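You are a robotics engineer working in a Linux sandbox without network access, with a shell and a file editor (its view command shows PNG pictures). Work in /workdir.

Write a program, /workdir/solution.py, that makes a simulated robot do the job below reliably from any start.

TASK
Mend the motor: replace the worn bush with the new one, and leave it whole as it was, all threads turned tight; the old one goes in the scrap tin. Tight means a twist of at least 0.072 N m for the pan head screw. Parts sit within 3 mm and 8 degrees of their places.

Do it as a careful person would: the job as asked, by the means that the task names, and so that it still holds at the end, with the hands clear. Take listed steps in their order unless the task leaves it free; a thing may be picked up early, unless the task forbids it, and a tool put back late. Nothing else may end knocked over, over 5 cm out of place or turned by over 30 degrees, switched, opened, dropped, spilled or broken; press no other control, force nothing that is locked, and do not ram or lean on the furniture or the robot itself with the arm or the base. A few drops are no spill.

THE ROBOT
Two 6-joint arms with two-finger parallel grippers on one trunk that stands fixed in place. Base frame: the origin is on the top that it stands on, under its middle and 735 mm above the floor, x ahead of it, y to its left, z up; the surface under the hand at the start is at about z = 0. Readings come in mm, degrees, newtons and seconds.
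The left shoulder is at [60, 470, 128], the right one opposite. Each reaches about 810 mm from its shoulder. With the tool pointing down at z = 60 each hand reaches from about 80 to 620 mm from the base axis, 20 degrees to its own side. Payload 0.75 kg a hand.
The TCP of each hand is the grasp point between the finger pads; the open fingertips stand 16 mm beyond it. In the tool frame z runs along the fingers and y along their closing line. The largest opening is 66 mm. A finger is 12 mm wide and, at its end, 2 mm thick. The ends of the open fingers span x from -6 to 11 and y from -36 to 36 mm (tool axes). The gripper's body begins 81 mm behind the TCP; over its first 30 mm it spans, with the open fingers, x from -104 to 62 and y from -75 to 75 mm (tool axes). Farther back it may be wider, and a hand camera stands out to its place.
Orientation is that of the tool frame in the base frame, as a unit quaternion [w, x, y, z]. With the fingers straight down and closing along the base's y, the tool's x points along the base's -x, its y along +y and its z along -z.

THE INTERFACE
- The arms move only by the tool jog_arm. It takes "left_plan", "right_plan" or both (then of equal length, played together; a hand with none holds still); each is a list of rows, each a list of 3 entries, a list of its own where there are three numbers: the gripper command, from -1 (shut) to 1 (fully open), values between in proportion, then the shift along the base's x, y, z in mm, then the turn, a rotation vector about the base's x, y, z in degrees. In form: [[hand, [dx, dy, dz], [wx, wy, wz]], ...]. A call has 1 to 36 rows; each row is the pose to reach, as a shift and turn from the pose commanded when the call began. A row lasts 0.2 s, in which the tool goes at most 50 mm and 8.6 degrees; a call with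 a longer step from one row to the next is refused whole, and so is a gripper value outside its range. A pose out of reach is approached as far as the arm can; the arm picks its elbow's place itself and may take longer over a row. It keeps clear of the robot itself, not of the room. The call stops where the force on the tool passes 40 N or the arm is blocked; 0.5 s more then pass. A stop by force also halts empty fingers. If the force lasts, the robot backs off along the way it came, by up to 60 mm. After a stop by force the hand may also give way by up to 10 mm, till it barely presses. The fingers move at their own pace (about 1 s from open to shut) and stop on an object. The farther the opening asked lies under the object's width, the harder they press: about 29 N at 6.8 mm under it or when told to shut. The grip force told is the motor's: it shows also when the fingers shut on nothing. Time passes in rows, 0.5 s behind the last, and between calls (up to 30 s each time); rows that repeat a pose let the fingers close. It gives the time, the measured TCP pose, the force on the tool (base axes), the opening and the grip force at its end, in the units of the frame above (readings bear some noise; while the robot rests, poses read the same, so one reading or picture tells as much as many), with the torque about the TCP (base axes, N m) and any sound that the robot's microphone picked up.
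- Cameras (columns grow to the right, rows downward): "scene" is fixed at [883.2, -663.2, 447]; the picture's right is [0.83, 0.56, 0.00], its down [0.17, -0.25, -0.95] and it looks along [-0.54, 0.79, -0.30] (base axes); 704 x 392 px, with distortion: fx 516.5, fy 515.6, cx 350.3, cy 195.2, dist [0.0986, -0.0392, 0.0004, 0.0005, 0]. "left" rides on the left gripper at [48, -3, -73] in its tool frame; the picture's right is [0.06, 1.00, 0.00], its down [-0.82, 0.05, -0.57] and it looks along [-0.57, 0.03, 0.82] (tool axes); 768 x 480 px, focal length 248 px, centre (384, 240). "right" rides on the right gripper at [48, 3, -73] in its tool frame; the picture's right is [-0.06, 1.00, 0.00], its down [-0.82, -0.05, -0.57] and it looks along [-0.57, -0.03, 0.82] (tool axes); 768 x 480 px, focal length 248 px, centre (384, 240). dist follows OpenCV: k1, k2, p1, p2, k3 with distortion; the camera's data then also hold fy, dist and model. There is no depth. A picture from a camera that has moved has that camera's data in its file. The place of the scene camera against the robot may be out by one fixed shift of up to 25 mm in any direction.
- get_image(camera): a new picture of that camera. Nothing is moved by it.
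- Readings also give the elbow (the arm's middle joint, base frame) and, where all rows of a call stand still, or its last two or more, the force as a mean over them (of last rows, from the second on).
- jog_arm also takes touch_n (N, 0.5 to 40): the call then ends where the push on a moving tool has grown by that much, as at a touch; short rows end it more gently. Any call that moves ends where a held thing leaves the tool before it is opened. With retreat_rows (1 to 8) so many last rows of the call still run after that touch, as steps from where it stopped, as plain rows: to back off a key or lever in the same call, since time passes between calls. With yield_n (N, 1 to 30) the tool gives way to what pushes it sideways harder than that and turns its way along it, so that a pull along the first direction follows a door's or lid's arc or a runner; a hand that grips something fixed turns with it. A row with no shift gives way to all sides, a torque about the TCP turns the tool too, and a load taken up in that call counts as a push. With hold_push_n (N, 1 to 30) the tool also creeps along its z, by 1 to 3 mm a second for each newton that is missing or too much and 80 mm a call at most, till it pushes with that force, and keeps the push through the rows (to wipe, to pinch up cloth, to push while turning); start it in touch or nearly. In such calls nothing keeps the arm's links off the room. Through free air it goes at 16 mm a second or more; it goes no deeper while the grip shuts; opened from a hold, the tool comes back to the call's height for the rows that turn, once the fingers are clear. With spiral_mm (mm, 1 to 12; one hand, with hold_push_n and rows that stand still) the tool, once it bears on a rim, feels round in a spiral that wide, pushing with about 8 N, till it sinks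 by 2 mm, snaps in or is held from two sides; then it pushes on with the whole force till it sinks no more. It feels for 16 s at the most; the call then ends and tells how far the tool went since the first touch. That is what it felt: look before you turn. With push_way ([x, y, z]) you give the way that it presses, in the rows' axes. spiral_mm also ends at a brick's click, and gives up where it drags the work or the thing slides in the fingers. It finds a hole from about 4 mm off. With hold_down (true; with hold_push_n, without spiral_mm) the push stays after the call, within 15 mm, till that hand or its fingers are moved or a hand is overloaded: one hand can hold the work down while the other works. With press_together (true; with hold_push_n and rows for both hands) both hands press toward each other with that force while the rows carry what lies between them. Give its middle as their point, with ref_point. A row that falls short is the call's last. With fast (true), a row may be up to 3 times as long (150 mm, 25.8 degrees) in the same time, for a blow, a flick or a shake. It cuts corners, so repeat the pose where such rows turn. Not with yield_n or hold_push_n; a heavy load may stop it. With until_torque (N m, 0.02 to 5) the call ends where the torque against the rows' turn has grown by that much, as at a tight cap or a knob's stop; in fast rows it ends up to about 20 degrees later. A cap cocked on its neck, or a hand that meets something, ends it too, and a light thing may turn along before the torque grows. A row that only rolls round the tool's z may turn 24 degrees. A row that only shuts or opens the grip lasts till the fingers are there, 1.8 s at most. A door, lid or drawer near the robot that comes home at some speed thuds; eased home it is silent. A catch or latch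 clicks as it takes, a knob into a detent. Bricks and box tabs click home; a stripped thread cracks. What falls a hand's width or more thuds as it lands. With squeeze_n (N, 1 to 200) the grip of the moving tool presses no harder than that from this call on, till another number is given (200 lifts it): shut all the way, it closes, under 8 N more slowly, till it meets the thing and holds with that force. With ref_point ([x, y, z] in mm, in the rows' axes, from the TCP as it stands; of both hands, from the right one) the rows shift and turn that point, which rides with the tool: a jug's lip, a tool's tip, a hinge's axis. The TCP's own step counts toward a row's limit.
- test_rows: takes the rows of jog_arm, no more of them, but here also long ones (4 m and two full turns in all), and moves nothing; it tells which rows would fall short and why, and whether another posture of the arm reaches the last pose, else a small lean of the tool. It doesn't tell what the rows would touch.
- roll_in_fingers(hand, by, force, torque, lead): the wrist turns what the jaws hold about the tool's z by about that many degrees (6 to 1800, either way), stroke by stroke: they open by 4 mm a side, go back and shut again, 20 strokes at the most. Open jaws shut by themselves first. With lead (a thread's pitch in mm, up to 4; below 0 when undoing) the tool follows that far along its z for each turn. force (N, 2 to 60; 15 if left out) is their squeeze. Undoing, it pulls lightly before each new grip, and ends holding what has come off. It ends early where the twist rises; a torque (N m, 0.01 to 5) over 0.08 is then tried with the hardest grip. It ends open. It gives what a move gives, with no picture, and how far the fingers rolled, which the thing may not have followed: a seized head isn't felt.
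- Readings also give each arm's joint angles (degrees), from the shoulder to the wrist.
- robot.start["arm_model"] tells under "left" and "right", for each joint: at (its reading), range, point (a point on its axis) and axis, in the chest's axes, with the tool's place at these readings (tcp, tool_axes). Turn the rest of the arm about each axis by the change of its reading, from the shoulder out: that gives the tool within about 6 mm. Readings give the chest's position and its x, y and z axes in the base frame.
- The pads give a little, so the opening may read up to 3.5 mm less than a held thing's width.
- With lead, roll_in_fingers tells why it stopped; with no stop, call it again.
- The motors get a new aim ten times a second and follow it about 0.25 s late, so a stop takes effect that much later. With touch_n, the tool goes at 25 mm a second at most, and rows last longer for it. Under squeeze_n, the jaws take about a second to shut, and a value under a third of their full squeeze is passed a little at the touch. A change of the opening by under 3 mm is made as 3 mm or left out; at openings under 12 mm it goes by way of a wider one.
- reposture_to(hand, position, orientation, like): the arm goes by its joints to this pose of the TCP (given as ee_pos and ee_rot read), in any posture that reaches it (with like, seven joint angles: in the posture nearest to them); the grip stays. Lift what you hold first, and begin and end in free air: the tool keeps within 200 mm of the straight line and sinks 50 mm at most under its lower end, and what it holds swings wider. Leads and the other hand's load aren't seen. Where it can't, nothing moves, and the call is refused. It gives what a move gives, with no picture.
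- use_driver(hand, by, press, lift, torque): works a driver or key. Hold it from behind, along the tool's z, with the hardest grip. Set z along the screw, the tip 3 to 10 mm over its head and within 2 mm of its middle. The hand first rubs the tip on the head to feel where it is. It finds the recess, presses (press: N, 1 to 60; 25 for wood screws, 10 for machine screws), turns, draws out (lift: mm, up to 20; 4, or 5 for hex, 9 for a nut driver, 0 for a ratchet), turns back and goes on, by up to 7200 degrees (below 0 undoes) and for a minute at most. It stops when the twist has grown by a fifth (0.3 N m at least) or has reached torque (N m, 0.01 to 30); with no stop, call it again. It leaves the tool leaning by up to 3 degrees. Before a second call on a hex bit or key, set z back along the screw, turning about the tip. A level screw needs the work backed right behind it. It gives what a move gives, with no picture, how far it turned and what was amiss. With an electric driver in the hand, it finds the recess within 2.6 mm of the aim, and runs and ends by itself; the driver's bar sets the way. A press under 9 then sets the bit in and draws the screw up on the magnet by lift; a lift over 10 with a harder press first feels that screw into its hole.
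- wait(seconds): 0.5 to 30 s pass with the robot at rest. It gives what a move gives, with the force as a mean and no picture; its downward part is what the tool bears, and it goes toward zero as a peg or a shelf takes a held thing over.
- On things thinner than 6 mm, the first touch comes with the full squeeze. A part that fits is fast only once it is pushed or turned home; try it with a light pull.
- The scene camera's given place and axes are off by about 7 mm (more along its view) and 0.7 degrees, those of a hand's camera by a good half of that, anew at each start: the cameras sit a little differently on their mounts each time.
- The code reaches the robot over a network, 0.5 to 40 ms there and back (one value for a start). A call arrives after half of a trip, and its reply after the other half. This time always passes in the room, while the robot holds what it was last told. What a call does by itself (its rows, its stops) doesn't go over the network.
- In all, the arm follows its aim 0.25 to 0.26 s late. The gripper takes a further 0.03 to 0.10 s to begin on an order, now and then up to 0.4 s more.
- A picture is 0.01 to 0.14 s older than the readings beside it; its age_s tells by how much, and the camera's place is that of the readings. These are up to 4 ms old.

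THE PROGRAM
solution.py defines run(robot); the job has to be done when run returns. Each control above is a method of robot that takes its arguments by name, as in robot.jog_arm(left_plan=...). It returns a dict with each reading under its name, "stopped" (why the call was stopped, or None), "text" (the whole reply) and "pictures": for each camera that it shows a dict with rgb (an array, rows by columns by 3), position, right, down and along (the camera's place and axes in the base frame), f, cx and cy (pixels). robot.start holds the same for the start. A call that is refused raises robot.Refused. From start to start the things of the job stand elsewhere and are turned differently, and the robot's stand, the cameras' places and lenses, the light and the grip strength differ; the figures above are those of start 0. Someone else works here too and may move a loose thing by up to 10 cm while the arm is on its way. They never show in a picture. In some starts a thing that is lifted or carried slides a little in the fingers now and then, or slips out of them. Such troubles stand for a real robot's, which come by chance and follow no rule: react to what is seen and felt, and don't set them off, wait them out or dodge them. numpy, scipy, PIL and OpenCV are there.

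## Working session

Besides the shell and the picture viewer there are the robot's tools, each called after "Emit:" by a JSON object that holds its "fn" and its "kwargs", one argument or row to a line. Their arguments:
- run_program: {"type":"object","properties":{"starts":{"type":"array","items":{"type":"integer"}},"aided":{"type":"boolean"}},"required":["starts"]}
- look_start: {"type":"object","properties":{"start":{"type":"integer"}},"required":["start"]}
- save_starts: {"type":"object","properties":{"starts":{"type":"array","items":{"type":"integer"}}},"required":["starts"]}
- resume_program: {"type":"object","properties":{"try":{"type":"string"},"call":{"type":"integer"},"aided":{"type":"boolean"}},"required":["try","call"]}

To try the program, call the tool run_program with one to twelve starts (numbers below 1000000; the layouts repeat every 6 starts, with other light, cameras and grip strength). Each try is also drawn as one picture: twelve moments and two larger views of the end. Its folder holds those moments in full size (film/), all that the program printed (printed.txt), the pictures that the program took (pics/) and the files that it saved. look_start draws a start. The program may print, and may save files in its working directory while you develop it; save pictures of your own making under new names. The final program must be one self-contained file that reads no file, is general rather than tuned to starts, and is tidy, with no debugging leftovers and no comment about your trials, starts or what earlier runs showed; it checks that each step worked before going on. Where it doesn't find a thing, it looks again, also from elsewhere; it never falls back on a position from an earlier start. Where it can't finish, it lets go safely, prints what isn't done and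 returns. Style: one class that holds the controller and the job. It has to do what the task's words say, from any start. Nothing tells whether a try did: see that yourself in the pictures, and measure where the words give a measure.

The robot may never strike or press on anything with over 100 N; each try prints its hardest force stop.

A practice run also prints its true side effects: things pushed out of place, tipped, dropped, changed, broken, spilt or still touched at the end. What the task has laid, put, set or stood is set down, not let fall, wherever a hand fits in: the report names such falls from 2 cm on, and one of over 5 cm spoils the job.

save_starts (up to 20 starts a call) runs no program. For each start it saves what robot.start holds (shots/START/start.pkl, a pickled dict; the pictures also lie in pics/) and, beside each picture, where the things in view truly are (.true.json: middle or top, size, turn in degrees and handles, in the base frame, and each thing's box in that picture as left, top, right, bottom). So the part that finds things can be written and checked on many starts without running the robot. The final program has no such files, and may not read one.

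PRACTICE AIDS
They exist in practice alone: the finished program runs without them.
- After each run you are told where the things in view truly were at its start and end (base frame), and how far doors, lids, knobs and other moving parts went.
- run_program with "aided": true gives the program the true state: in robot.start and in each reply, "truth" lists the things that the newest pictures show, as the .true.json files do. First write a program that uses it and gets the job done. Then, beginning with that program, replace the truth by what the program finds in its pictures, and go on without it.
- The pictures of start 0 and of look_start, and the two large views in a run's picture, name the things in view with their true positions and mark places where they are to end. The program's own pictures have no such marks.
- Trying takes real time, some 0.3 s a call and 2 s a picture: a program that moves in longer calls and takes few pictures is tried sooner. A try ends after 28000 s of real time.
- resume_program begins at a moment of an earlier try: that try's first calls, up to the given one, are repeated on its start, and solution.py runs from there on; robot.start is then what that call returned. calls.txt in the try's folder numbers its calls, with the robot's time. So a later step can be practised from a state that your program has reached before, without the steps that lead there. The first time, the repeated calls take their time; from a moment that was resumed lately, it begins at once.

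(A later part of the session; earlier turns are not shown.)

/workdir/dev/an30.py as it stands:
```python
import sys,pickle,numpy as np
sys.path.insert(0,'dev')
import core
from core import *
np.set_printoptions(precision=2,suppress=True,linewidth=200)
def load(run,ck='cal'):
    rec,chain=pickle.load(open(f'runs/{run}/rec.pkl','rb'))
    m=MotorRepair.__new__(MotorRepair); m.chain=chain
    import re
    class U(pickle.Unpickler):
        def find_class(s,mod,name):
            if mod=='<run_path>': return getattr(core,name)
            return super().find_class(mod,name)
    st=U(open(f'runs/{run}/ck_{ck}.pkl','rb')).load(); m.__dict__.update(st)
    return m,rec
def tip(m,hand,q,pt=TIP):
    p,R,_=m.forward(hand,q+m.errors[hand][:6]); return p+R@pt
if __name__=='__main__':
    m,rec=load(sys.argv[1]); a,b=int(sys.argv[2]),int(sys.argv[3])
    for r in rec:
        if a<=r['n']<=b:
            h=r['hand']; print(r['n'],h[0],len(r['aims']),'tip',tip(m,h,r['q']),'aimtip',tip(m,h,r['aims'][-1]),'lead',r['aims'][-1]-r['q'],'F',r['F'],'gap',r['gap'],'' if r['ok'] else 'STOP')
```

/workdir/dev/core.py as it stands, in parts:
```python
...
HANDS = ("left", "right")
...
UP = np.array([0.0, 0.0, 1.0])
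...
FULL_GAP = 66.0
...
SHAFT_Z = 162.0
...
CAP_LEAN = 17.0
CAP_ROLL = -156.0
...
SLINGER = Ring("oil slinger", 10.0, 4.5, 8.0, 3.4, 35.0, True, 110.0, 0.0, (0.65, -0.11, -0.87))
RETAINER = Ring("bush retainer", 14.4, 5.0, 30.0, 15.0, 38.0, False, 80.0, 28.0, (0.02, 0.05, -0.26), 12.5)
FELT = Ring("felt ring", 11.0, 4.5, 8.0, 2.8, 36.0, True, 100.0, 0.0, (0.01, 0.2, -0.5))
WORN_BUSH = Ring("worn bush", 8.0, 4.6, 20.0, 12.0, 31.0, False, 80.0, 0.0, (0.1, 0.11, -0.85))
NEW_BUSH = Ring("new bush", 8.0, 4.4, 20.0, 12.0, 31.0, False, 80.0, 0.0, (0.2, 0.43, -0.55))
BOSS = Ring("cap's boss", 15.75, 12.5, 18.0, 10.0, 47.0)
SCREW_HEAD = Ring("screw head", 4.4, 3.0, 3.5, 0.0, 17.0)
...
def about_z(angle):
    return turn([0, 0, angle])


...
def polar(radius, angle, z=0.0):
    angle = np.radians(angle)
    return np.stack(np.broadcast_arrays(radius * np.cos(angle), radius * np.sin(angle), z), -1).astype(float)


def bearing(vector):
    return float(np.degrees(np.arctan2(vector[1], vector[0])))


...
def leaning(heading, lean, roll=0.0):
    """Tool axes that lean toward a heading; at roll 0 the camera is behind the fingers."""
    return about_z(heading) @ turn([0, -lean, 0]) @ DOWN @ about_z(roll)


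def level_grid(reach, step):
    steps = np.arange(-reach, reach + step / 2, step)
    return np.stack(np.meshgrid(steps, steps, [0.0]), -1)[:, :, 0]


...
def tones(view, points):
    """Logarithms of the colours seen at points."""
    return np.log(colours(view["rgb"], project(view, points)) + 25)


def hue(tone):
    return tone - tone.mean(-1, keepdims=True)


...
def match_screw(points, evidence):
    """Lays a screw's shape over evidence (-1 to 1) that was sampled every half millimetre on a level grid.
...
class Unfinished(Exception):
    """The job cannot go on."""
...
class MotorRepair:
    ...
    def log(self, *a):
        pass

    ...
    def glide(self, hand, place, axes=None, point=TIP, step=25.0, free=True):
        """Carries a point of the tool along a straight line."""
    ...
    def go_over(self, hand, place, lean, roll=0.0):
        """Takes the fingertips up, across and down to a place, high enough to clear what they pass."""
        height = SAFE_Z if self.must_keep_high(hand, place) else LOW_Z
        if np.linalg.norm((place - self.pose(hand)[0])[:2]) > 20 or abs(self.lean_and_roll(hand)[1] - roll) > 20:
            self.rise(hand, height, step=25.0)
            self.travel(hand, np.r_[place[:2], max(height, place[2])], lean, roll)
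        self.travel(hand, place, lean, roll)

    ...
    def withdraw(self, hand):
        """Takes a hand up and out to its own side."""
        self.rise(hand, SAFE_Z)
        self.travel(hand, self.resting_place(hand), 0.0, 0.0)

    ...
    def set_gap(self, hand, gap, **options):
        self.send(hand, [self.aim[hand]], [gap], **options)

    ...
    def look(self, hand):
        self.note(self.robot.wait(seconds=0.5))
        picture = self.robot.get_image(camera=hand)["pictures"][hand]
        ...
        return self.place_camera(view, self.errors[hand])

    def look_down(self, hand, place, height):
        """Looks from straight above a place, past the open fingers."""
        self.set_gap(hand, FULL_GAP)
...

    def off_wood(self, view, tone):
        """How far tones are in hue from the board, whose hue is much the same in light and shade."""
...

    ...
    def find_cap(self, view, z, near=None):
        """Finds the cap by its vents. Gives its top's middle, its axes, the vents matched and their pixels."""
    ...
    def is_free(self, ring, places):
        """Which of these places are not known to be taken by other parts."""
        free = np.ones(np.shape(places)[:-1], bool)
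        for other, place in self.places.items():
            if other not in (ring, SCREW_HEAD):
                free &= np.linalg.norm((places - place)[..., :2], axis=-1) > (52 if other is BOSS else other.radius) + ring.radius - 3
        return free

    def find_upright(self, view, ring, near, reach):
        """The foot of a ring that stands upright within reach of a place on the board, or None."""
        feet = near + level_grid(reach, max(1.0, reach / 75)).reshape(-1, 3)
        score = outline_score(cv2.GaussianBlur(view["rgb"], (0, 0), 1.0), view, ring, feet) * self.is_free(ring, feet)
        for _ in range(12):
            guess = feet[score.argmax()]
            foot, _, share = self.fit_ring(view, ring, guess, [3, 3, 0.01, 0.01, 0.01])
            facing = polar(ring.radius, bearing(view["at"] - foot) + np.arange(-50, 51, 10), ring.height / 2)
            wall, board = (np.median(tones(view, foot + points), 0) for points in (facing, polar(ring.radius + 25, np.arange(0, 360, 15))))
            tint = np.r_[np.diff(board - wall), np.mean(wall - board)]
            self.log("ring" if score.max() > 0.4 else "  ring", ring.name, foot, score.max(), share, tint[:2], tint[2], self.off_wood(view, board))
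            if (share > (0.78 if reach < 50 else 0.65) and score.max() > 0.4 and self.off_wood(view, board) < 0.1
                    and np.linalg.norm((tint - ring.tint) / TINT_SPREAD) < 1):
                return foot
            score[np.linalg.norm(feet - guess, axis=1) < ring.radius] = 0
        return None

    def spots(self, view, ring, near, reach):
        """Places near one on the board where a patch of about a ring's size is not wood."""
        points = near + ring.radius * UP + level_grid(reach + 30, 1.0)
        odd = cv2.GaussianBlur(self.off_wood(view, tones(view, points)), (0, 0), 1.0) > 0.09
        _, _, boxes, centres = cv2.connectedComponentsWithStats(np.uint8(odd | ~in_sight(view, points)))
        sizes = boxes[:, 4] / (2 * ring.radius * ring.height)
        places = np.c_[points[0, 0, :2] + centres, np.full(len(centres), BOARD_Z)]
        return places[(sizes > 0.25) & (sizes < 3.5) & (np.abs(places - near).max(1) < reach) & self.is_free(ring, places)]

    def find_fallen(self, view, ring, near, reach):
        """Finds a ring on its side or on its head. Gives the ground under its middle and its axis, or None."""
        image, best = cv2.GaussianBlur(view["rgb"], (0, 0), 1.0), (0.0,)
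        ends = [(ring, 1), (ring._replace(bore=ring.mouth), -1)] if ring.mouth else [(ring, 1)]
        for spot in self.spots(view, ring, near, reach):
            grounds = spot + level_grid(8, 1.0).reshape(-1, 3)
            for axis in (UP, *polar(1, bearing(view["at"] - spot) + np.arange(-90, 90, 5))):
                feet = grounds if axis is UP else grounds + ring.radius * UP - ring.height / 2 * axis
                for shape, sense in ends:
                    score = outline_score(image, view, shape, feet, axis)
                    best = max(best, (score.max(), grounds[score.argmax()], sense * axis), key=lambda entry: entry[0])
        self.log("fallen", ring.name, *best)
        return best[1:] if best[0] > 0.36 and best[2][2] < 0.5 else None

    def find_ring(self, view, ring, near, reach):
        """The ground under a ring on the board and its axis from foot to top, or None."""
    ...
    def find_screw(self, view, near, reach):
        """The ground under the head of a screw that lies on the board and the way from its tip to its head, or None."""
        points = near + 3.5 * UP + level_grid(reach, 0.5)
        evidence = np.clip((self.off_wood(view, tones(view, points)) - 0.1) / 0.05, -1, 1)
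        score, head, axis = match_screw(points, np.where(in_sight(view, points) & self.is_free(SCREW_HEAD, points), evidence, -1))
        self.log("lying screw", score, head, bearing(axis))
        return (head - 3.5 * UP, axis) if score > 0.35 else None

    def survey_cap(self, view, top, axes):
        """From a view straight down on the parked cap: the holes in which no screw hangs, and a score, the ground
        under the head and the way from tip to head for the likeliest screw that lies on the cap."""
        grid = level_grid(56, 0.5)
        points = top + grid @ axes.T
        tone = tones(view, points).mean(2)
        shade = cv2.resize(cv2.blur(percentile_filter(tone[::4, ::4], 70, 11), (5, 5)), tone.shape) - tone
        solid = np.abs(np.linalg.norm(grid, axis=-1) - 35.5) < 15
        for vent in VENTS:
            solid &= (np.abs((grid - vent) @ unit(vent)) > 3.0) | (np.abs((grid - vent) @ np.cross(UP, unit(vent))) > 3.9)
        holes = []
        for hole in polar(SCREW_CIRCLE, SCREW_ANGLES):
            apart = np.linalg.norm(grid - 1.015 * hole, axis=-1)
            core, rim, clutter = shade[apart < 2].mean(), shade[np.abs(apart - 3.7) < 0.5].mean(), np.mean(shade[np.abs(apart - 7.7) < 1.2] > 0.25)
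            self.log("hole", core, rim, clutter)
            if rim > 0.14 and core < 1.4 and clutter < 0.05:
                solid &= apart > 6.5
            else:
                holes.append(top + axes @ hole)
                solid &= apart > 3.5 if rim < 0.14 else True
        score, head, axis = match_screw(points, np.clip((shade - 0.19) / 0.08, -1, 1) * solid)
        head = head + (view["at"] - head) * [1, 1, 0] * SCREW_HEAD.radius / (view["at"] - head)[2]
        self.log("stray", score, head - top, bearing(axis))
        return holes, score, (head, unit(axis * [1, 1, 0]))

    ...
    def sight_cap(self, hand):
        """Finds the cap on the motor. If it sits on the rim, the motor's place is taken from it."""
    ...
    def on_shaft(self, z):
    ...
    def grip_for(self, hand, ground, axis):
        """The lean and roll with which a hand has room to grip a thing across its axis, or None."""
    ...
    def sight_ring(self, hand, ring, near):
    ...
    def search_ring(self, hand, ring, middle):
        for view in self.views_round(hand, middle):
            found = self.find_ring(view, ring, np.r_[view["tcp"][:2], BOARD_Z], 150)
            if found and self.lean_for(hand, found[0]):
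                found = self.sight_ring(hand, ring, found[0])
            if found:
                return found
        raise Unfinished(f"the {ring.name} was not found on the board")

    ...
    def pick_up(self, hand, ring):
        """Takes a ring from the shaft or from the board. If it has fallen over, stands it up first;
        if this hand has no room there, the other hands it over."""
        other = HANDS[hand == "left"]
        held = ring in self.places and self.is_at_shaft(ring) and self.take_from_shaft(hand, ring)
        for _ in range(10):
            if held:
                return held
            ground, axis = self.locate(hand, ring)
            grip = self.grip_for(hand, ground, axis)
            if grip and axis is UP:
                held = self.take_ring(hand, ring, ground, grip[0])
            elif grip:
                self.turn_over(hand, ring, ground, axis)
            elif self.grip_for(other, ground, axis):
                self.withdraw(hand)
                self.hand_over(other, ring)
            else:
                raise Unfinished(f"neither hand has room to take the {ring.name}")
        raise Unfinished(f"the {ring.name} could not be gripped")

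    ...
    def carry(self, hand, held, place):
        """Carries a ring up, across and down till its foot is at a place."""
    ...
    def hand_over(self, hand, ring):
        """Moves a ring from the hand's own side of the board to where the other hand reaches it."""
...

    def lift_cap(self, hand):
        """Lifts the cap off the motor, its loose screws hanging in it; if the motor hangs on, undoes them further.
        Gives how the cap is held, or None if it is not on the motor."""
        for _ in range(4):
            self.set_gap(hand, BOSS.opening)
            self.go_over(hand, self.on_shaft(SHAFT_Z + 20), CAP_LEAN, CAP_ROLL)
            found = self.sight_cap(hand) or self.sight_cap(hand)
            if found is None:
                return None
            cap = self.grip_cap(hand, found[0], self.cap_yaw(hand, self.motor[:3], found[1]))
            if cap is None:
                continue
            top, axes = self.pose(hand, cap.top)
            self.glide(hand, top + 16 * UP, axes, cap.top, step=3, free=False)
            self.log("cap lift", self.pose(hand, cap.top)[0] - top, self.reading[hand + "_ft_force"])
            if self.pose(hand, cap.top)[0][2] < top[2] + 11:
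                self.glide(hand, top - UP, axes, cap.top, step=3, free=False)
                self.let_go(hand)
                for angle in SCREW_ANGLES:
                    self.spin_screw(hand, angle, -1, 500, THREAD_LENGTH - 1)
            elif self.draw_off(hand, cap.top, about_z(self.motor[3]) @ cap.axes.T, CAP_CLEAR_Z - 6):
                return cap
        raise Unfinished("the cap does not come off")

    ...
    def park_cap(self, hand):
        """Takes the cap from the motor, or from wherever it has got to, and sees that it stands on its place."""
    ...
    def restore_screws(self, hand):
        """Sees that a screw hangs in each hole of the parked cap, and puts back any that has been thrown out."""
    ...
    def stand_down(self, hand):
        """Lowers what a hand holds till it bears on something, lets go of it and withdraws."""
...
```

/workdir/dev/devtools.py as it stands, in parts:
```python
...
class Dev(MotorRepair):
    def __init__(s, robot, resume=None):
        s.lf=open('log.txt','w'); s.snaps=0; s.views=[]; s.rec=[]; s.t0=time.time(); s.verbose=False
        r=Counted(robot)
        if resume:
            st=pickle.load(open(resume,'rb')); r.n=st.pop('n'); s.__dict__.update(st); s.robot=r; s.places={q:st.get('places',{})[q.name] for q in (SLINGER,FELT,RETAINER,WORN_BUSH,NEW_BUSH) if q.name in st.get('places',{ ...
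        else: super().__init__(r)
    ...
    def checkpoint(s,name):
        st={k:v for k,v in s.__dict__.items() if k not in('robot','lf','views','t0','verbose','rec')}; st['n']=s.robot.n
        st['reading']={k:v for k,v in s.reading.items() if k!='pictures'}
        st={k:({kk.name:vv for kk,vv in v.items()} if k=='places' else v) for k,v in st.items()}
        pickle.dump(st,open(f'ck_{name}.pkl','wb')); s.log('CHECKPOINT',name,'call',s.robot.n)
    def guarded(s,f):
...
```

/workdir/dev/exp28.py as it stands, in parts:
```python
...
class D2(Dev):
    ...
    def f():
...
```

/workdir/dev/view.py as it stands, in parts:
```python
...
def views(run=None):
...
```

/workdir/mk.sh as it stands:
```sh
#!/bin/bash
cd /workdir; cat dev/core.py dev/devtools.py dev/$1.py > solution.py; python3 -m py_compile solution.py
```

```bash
                    return found
            view = next(search, None)
            if view is None:
                return None
            found = self.find_screw(view, np.r_[view["tcp"][:2], BOARD_Z], 130)

    def insert_screw(self, hand, ground, axis, hole):
        """Takes a staged screw by its head and hangs it in a hole of the parked cap."""
        if not self.grasp_aslant(hand, SCREW_HEAD, ground, axis):
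            return
        axis = unit(self.pose(hand)[1].T @ (axis + 0.17 * UP) * [1, 0, 1])
        tip = self.in_tool(hand, ground + SCREW_HEAD.radius * UP) * [1, 0, 1] - (SCREW_LENGTH + 2) * axis
        self.log("screw in hand", tip, axis, self.gap(hand))
        self.look(hand)
        axes = self.upright(hand, axis, hole, CAP_ROLL)
        self.poise(hand, hole, axes)
        found = self.find_cap(self.look(hand), hole[2], self.places[BOSS])
        if found is not None:
            hole = min(found[0] + polar(SCREW_CIRCLE, SCREW_ANGLES) @ found[1].T, key=lambda each: np.linalg.norm(each - hole))
        self.glide(hand, hole + 4 * UP, axes, tip, step=8, free=False)
        self.settle(hand, hole + 3 * UP, axes, tip, within=0.5, height=1.5, tries=10)
        self.look(hand)
        if self.press_down(hand, hole - 4 * UP, axes, tip, hole[2] - 2, (0.8, 1.3, 1.8, 2.3)):
            self.press_down(hand, hole - 10 * UP, axes, tip, hole[2] - 7, (0.8, 1.3))
        self.let_go(hand)

    def restore_screws(self, hand):
        """Sees that a screw hangs in each hole of the parked cap, and puts back any that has been thrown out."""
        slots = cycle((0, 30, 60, 90))
        for _ in range(20):
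            with suppress(Slipped):
                near = self.places[BOSS] + CAP_HEIGHT * UP
                view = self.look_down(hand, near, 145)
                found = self.find_cap(view, near[2], near)
                if found is None or np.linalg.norm(found[0] - near) > 12:
                    self.park_cap(hand)
                    continue
                holes, score, stray = self.survey_cap(view, *found[:2])
                if not holes:
                    return
                lying = None if score > 0.25 else self.locate_screw(hand)
                if lying and self.is_staged(hand, *lying):
                    self.insert_screw(hand, *lying, holes[0])
                elif lying or score > 0.05:
                    self.move_to_stage(hand, SCREW_HEAD, *(lying or stray), next(slots))
                else:
                    break
        raise Unfinished("a screw that fell out of the cap could not be put back")

''')
rep('''        axes = about_z(side + 210) @ turn([0, -80, 0]) @ DOWN
''','''        axes = leaning(side + 210, 80)
''')
rep('''    def dip_cap(self''','''    def stop_watching(self, hand):
        place = self.pose(hand, CAMERA_AT[hand])[0]
        self.glide(hand, self.pose(hand)[0] + polar(80, bearing(place - self.motor[:3]), 40))
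        self.glide(hand, self.resting_place(hand), self.attitude(hand, self.resting_place(hand)))

    def dip_cap(self''')
between('''    def seat_cap(self, hand, cap):''','''    # ---------------------------------------------------------------- survey''','''    def seat_cap(self, hand, cap):
        """Works the cap home, lets go and looks whether it sits low and level."""
        for _ in range(4):
            if cap:
                with suppress(Slipped):
                    self.work_cap_down(hand, cap)
                    self.let_go(hand)
            self.set_gap(hand, BOSS.opening)
            self.go_over(hand, self.on_shaft(SHAFT_Z + 20), CAP_LEAN, CAP_ROLL)
            found = self.sight_cap(hand)
            if found is not None and found[0][2] < CAP_Z + 1.0 and np.linalg.norm(turn_of(found[1])[:2]) < 1.1:
                return
            cap = self.grip_cap(hand, self.motor[:3], self.motor[3])
        raise Unfinished("the cap does not go home")

    def lower_cap(self, hand, helper, cap):
        """Lowers the held cap over the shaft while the other hand's camera watches its screws enter their posts.
        Gives how the cap is held then, or None if they did not."""
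        try:
            empty = self.watch_cap(helper)
            cap = self.cap_in_hand(self.look(hand), cap)
            self.glide(hand, self.on_shaft(CAP_Z + 21), about_z(self.motor[3]) @ cap.axes.T, cap.top, step=8, free=False)
            return self.enter_screws(hand, cap, empty)
        finally:
            self.stop_watching(helper)

    def put_cap_on(self, hand, helper):
        """Takes the cap from the board and seats it on the motor, with each screw in its post."""
        for attempt in range(6):
            with suppress(Slipped):
                if attempt:
                    self.park_cap(hand)
                self.restore_screws(hand)
                self.set_gap(hand, BOSS.opening)
                self.sight_shaft(hand, CAP_LEAN, CAP_ROLL)
                cap = self.grip_cap(hand, *self.locate_cap(hand))
                if cap is None:
                    continue
                axes = self.carry_cap(hand, cap, self.on_shaft(CAP_CLEAR_Z))
                entered = self.lower_cap(hand, helper, cap)
                if entered:
                    return self.seat_cap(hand, entered)
                if self.draw_off(hand, cap.top, axes, CAP_CLEAR_Z - 6):
                    self.stand_cap(hand, cap)
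        raise Unfinished("the cap's screws could not be brought into their posts")

''')
rep('''        fingertips, sightings = [(view, corners)], []
''','''        self.wood[hand] = np.median(hue(tones(view, np.r_[view["tcp"][:2], BOARD_Z] + level_grid(15, 3))), (0, 1))
        fingertips, sightings = [(view, corners)], []
''')
rep('''            if self.grip[hand] == -1 and self.gap(hand) > 11:
''','''            if self.load[hand]:
''')
rep('''            self.set_gap(hand, self.gap(hand) + 10, squeeze_n=200)
            self.withdraw(hand)
''','''            self.let_go(hand, self.gap(hand) + 10)
            self.withdraw(hand)
''')
open('dev/core.py','w').write(s)
E
python3 /tmp/ed1.py && python3 -m py_compile dev/core.py && wc -l dev/core.py && grep -n "parked_cap\|CAP_PLACE\|let_go(hand, ring)\|let_go(hand, BOSS)" dev/core.py
```

```text
1700 dev/core.py
```

```bash
cd /workdir && python3 - <<'E'
s=open('dev/core.py').read()
def rep(a,b,n=1):
    global s
    assert s.count(a)==n,(s.count(a),a)
    s=s.replace(a,b)
rep('''            self.set_gap(hand, BOSS.opening)
            self.go_over(hand, self.on_shaft(SHAFT_Z + 20), CAP_LEAN, CAP_ROLL)
            found = self.sight_cap(hand) or self.sight_cap(hand)
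''','''            found = self.sight_cap_from_above(hand)
''')
rep('''            self.set_gap(hand, BOSS.opening)
            self.go_over(hand, self.on_shaft(SHAFT_Z + 20), CAP_LEAN, CAP_ROLL)
            found = self.sight_cap(hand)
''','''            found = self.sight_cap_from_above(hand)
''')
rep('''    def lift_cap(self, hand):''','''    def sight_cap_from_above(self, hand):
        for gap, short in ((BOSS.opening, 0), (FULL_GAP, 25), (FULL_GAP, 50)):
            self.set_gap(hand, gap)
            self.go_over(hand, self.on_shaft(SHAFT_Z + 20) + polar(short, bearing(self.shoulder[hand] - self.motor[:3])), CAP_LEAN, CAP_ROLL)
            found = self.sight_cap(hand)
            if found:
                break
        return found

    def lift_cap(self, hand):''')
rep('spot + level_grid(8, 1.0)','spot + level_grid(10, 1.0)')
open('dev/core.py','w').write(s)
s=open('dev/devtools.py').read()
rep('for q in (SLINGER,FELT,RETAINER,WORN_BUSH,NEW_BUSH) if','for q in (SLINGER,FELT,RETAINER,WORN_BUSH,NEW_BUSH,BOSS,SCREW_HEAD) if')
rep("s.robot=r; s.places=","s.robot=r; s.load={h:None for h in HANDS}; s.places=")
rep("'verbose','rec')}","'verbose','rec','load')}")
open('dev/devtools.py','w').write(s)
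E
cat > dev/an34.py <<'E'
import sys,time; sys.path.insert(0,'dev')
from view import *
from core import *
import an30,core
np.set_printoptions(precision=2,suppress=True,linewidth=200)
def setup(run,ck):
    V=[dict(v,rgb=v['rgb'].astype(np.float32)) for v in pickle.load(open(f'runs/{run}/views.pkl','rb'))]; m,_=an30.load(run,ck)
    names={q.name:q for q in (SLINGER,FELT,RETAINER,WORN_BUSH,NEW_BUSH,BOSS,SCREW_HEAD)}
    m.places={names[k]:v for k,v in m.places.items()}
    if getattr(m,'parked_cap',None) is not None and BOSS not in m.places: m.places[BOSS]=np.r_[m.parked_cap[:2],12]
    if not hasattr(m,'wood'):
        m.wood={}
        for h in HANDS:
            c=[u for u in V if u['hand']==h and (u['tcp'][2]<150)][0]
            m.wood[h]=np.median(hue(tones(c,np.r_[c['tcp'][:2],12]+level_grid(15,3))),(0,1))
    m.log=lambda *a: None if str(a[0]).startswith('  ') else print('   ',*[round(float(x),2) if isinstance(x,(float,np.floating)) else x for x in a])
    return m,V
if __name__=='__main__':
    m,V=setup('059_start113','off0')
    for k in range(33,39):
        v=V[k]; t=time.time(); print(k,m.find_ring(v,RETAINER,*((np.array([375.,-270,12]),25) if k in(33,35) else (np.r_[v['tcp'][:2],12],150))),round(time.time()-t,1))
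    m,V=setup('057_start105','way'); print(m.wood,m.places)
    v=V[31]; f=m.find_cap(v,53,m.places[BOSS]); print(m.survey_cap(v,*f[:2]))
    v=V[34]; t=time.time(); print(m.find_screw(v,np.r_[v['tcp'][:2],12],130),time.time()-t)
E
python3 dev/an34.py 2>&1 | cut -c1-330
```

```text
    fallen bush retainer 0.45 [ 361.42 -277.14   12.  ] [-0.84 -0.55  0.  ]
33 (array([ 361.42, -277.14,   12.  ]), array([-0.84, -0.55,  0.  ])) 0.7
    ring bush retainer [ 531.31 -408.27   12.  ] 0.45 0.45 [-0.01  0.01] -0.07 0.03
    ring bush retainer [ 357.32 -272.46   12.  ] 0.43 0.58 [-0.   -0.05] -0.24 0.02
    ring bush retainer [ 476.9  -407.84   12.  ] 0.41 0.36 [-0.   -0.01] -0.08 0.01
    ring bush retainer [ 420.58 -407.37   12.  ] 0.41 0.4 [ 0.   -0.01] -0.1 0.02
    fallen bush retainer 0.57 [ 359.21 -270.75   12.  ] [ 0.5  -0.87  0.  ]
34 (array([ 359.21, -270.75,   12.  ]), array([ 0.5 , -0.87,  0.  ])) 1.3
    fallen bush retainer 0.0
35 None 0.4
    ring bush retainer [449.4  -53.87  12.  ] 0.49 0.6 [-0.14 -0.07] 0.62 0.12
    ring bush retainer [413.51 -69.73  12.  ] 0.48 0.64 [-0.11 -0.16] 0.19 0.04
    ring bush retainer [423.16 -87.5   12.  ] 0.48 0.64 [0.1  0.07] -0.18 0.07
    ring bush retainer [469.68 -57.64  12.  ] 0.46 0.47 [-0.13 -0.24] 0.57 0.03
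    ring bush retainer [406.41 -80.08  12.  ] 0.46 0.71 [-0.14 -0.14] -0.11 0.08
    ring bush retainer [486.28 -76.44  12.  ] 0.45 0.62 [0.18 0.27] -0.47 0.22
    ring bush retainer [467.4 -83.8  12. ] 0.45 0.62 [0.1  0.02] -0.34 0.03
    ring bush retainer [459.19 -72.27  12.  ] 0.44 0.45 [ 0.04 -0.11] 0.0 0.18
    ring bush retainer [ 216.85 -205.41   12.  ] 0.44 0.4 [-0.    0.02] -0.55 0.23
    ring bush retainer [438.58 -68.24  12.  ] 0.43 0.53 [-0.1  -0.04] 0.34 0.15
    ring bush retainer [ 402.76 -106.81   12.  ] 0.42 0.67 [0.11 0.06] -0.52 0.08
36 (array([ 402.76, -106.81,   12.  ]), array([0., 0., 1.])) 0.7
    ring bush retainer [452.34   7.53  12.  ] 0.53 0.6 [0.13 0.31] 0.01 0.24
    ring bush retainer [482.33 -31.73  12.  ] 0.51 0.62 [-0.06 -0.14] 0.02 0.13
    ring bush retainer [473.28 -42.92  12.  ] 0.51 0.76 [-0.12 -0.18] -0.1 0.07
    ring bush retainer [442.5   -2.72  12.  ] 0.51 0.58 [-0.01 -0.04] -0.1 0.2
    ring bush retainer [457.49 -14.32  12.  ] 0.5 0.65 [0.03 0.38] 0.51 0.21
    ring bush retainer [478.37 -20.09  12.  ] 0.49 0.62 [-0.11  0.04] 0.14 0.13
    ring bush retainer [256.17 -17.87  12.  ] 0.49 0.64 [-0.02 -0.02] 0.36 0.2
    ring bush retainer [485.84 -50.53  12.  ] 0.48 0.58 [-0.14 -0.22] -0.27 0.02
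    ring bush retainer [399.48 -30.65  12.  ] 0.47 0.56 [-0.09  0.  ] 0.11 0.22
    ring bush retainer [484.44  19.47  12.  ] 0.46 0.53 [-0.11 -0.16] -0.39 0.02
    ring bush retainer [447.59 -30.09  12.  ] 0.45 0.64 [-0.15 -0.32] 0.37 0.06
    ring bush retainer [444.89 -65.02  12.  ] 0.45 0.49 [0.46 0.32] -0.89 0.13
    fallen bush retainer 0.0
37 None 1.0
    ring bush retainer [490.08 -54.43  12.  ] 0.53 0.6 [-0.   -0.08] -0.29 0.22
    ring bush retainer [458.14  -2.95  12.  ] 0.52 0.64 [ 0.06 -0.1 ] 0.14 0.19
    ring bush retainer [468.7  -40.58  12.  ] 0.52 0.73 [-0.1   0.02] -0.69 0.12
    ring bush retainer [251.65 -15.89  12.  ] 0.51 0.65 [-0.01  0.01] -0.39 0.22
    ring bush retainer [482.34 -38.44  12.  ] 0.5 0.71 [0.04 0.39] 0.41 0.2
    ring bush retainer [448.16 -42.7   12.  ] 0.5 0.47 [-0.11 -0.01] 0.23 0.21
    ring bush retainer [247.09  -0.72  12.  ] 0.49 0.62 [0.   0.02] -0.3 0.22
    ring bush retainer [434.64  -2.69  12.  ] 0.47 0.47 [-0.25 -0.16] 0.19 0.08
    ring bush retainer [449.4  -13.62  12.  ] 0.47 0.62 [-0.01 -0.08] -0.07 0.21
    ring bush retainer [454.95 -76.04  12.  ] 0.46 0.53 [-0.12 -0.06] 0.43 0.17
    ring bush retainer [416.05 -48.3   12.  ] 0.46 0.51 [-0.05 -0.03] 0.05 0.23
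    ring bush retainer [475.4  -60.86  12.  ] 0.46 0.64 [-0.04 -0.14] 0.12 0.13
    fallen bush retainer 0.46 [481.24 107.15  12.  ] [ 0.73  0.68 -0.  ]
38 (array([481.24, 107.15,  12.  ]), array([ 0.73,  0.68, -0.  ])) 1.2
{'left': array([ 0.21,  0.05, -0.26], dtype=float32), 'right': array([ 0.23,  0.06, -0.29], dtype=float32)} {Ring(name='oil slinger', radius=10.0, bore=4.5, height=8.0, hold=3.4, opening=35.0, soft=True, seat=110.0, lead=0.0, tint=(0.65, -0.11, -0.87), mouth=None): array([ 383.18, -197.13,   12.  ]), Ring(name='bush retainer', r
    hole 0.3 0.16 0.11
    hole 1.71 0.02 0.0
    hole 0.49 0.48 0.17
    hole 0.73 0.36 0.01
    stray 0.54 [ -7.19 -37.11   0.1 ] 87.02
([array([ 451.17, -294.18,   52.36]), array([ 514.73, -260.36,   52.05]), array([ 499.86, -309.05,   52.2 ])], np.float64(0.5445256124015982), (array([ 475.76, -314.38,   52.31]), array([ 0.05,  1.  , -0.  ])))
    lying screw 0.6 [ 378.85 -115.29   15.5 ] -144.0
(array([ 378.85, -115.29,   12.  ]), array([-0.81, -0.59,  0.  ])) 2.126316547393799
```

```bash
cd /workdir && python3 - <<'E'
s=open('dev/core.py').read()
def rep(a,b,n=1):
    global s
    assert s.count(a)==n,(s.count(a),a)
    s=s.replace(a,b)
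def between(a,b,new):
    global s
    i=s.index(a); j=s.index(b,i)
    s=s[:i]+new+s[j:]
rep('''        """Which of these places are not known to be taken by other parts."""
        free = np.ones(np.shape(places)[:-1], bool)
''','''        """Which of these places are not known to be taken by the motor or by other parts."""
        free = np.linalg.norm((places - self.motor[:3])[..., :2], axis=-1) > 85
''')
rep('''            wall, board = (np.median(tones(view, foot + points), 0) for points in (facing, polar(ring.radius + 25, np.arange(0, 360, 15))))
''','''            round_about = tones(view, foot + polar(ring.radius + 25, np.arange(0, 360, 15)))
            wall, board = np.median(tones(view, foot + facing), 0), np.median(round_about, 0)
            on_wood = np.mean(self.off_wood(view, round_about) < 0.1)
''')
rep('tint[2], self.off_wood(view, board))','tint[2], on_wood)')
rep('score.max() > 0.4 and self.off_wood(view, board) < 0.1','score.max() > 0.4 and on_wood > 0.5')
rep('''    def spots(self, view, ring, near, reach):
        """Places near one on the board where a patch of about a ring's size is not wood."""''','''    def spots(self, view, ring, area, near, reach):
        """Places near one on the board where a patch of about a thing's area is not wood."""''')
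rep('sizes = boxes[:, 4] / (2 * ring.radius * ring.height)','sizes = boxes[:, 4] / area')
rep('self.spots(view, ring, near, reach)','self.spots(view, ring, 2 * ring.radius * ring.height, near, reach)')
between('''        points = near + 3.5 * UP + level_grid(reach, 0.5)''','''    def survey_cap''','''        best = (0.0,)
        for spot in self.spots(view, SCREW_HEAD, 90.0, near, reach):
            points = spot + 3.5 * UP + level_grid(24, 0.5)
            evidence = np.clip((self.off_wood(view, tones(view, points)) - 0.1) / 0.05, -1, 1)
            best = max(best, match_screw(points, evidence), key=lambda entry: entry[0])
        self.log("lying screw", *best)
        return (best[1] - 3.5 * UP, best[2]) if best[0] > 0.3 else None

''')
rep('''                found = self.sight_ring(hand, ring, found[0])
            if found:
                return found
''','''                found = self.sight_ring(hand, ring, found[0])
            if found and any(self.grip_for(each, *found) for each in HANDS):
                return found
''')
rep('f"the {ring.name} was not found on the board"','f"the {ring.name} was not found where a hand has room to take it"')
rep('''            elif self.grip_for(other, ground, axis):
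                self.withdraw(hand)
                self.hand_over(other, ring)
            else:
                raise Unfinished(f"neither hand has room to take the {ring.name}")
''','''            elif self.grip_for(other, ground, axis):
                self.withdraw(hand)
                self.hand_over(other, ring)
            else:
                break
''')
open('dev/core.py','w').write(s)
E
python3 dev/an34.py 2>&1 | grep -v "  ring " | cut -c1-200
cat > dev/exp33.py <<'E'
def T(s,*n):
    return [(t['name'][-8:],t['centre'],t['yaw'],t['tilt']) for t in s.robot.truth or [] if any(k in t['name'] for k in n) and 'centre' in t]
class D2(Dev):
    def let_go(s,hand,gap=None):
        r=s.load[hand]; super().let_go(hand,gap)
        if r: s.look(hand); s.log('LEFT',r.name,T(s,'head' if r is SCREW_HEAD else r.name.split()[-1]))
def trial(s,name,f):
    s.log('=====',name)
    try: f()
    except Exception:
        s.log(traceback.format_exc()[-700:]); s.stand_down('right')
    s.checkpoint(name)
def topple(s,ring,place,heading):
    held=s.pick_up('right',ring); s.carry('right',held,place+25*UP)
    ax=leaning(heading,-32 if ring.height>10 else 10); s.glide('right',place+(ring.radius+14)*UP,about_z(0)@ax,held.foot); s.let_go('right')
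def views(s):
    near=s.places[BOSS]+41*UP
    for sh in ((0,0),(12,0),(0,12)): s.look_down('right',near+[*sh,0],145)
def go(s):
    s.places[BOSS]=np.r_[s.parked_cap[:2],12]; s.wood={'left':np.array([0.21,0.05,-0.26]),'right':np.array([0.23,0.06,-0.29])}
    trial(s,'parked',lambda:(views(s),s.park_cap('right'),views(s)))
    trial(s,'screws',lambda:s.restore_screws('right'))
    s.look_down('right',s.places[BOSS]+41*UP,145); s.log('TRUTH',T(s,'head','cap'))
def run(robot):
    s=D2(robot,'/workdir/runs/057_start105/ck_way.pkl'); s.guarded(lambda: go(s))
E
./mk.sh exp33
```

```text
    fallen bush retainer 0.45 [ 361.42 -277.14   12.  ] [-0.84 -0.55  0.  ]
33 (array([ 361.42, -277.14,   12.  ]), array([-0.84, -0.55,  0.  ])) 0.6
    fallen bush retainer 0.57 [ 359.21 -270.75   12.  ] [ 0.5  -0.87  0.  ]
34 (array([ 359.21, -270.75,   12.  ]), array([ 0.5 , -0.87,  0.  ])) 1.1
    fallen bush retainer 0.0
35 None 0.4
    fallen bush retainer 0.45 [ 354.22 -272.08   12.  ] [0.03 1.   0.  ]
36 (array([ 354.22, -272.08,   12.  ]), array([0.03, 1.  , 0.  ])) 1.0
    fallen bush retainer 0.0
37 None 1.0
    fallen bush retainer 0.46 [481.24 107.15  12.  ] [ 0.73  0.68 -0.  ]
38 (array([481.24, 107.15,  12.  ]), array([ 0.73,  0.68, -0.  ])) 1.0
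{'left': array([ 0.21,  0.05, -0.26], dtype=float32), 'right': array([ 0.23,  0.06, -0.29], dtype=float32)} {Ring(name='oil slinger', radius=10.0, bore=4.5, height=8.0, hold=3.4, opening=35.0, soft=Tr
    hole 0.3 0.16 0.11
    hole 1.71 0.02 0.0
    hole 0.49 0.48 0.17
    hole 0.73 0.36 0.01
    stray 0.54 [ -7.19 -37.11   0.1 ] 87.02
([array([ 451.17, -294.18,   52.36]), array([ 514.73, -260.36,   52.05]), array([ 499.86, -309.05,   52.2 ])], np.float64(0.5445256124015982), (array([ 475.76, -314.38,   52.31]), array([ 0.05,  1.  ,
    lying screw 0.0
None 0.011542797088623047
```

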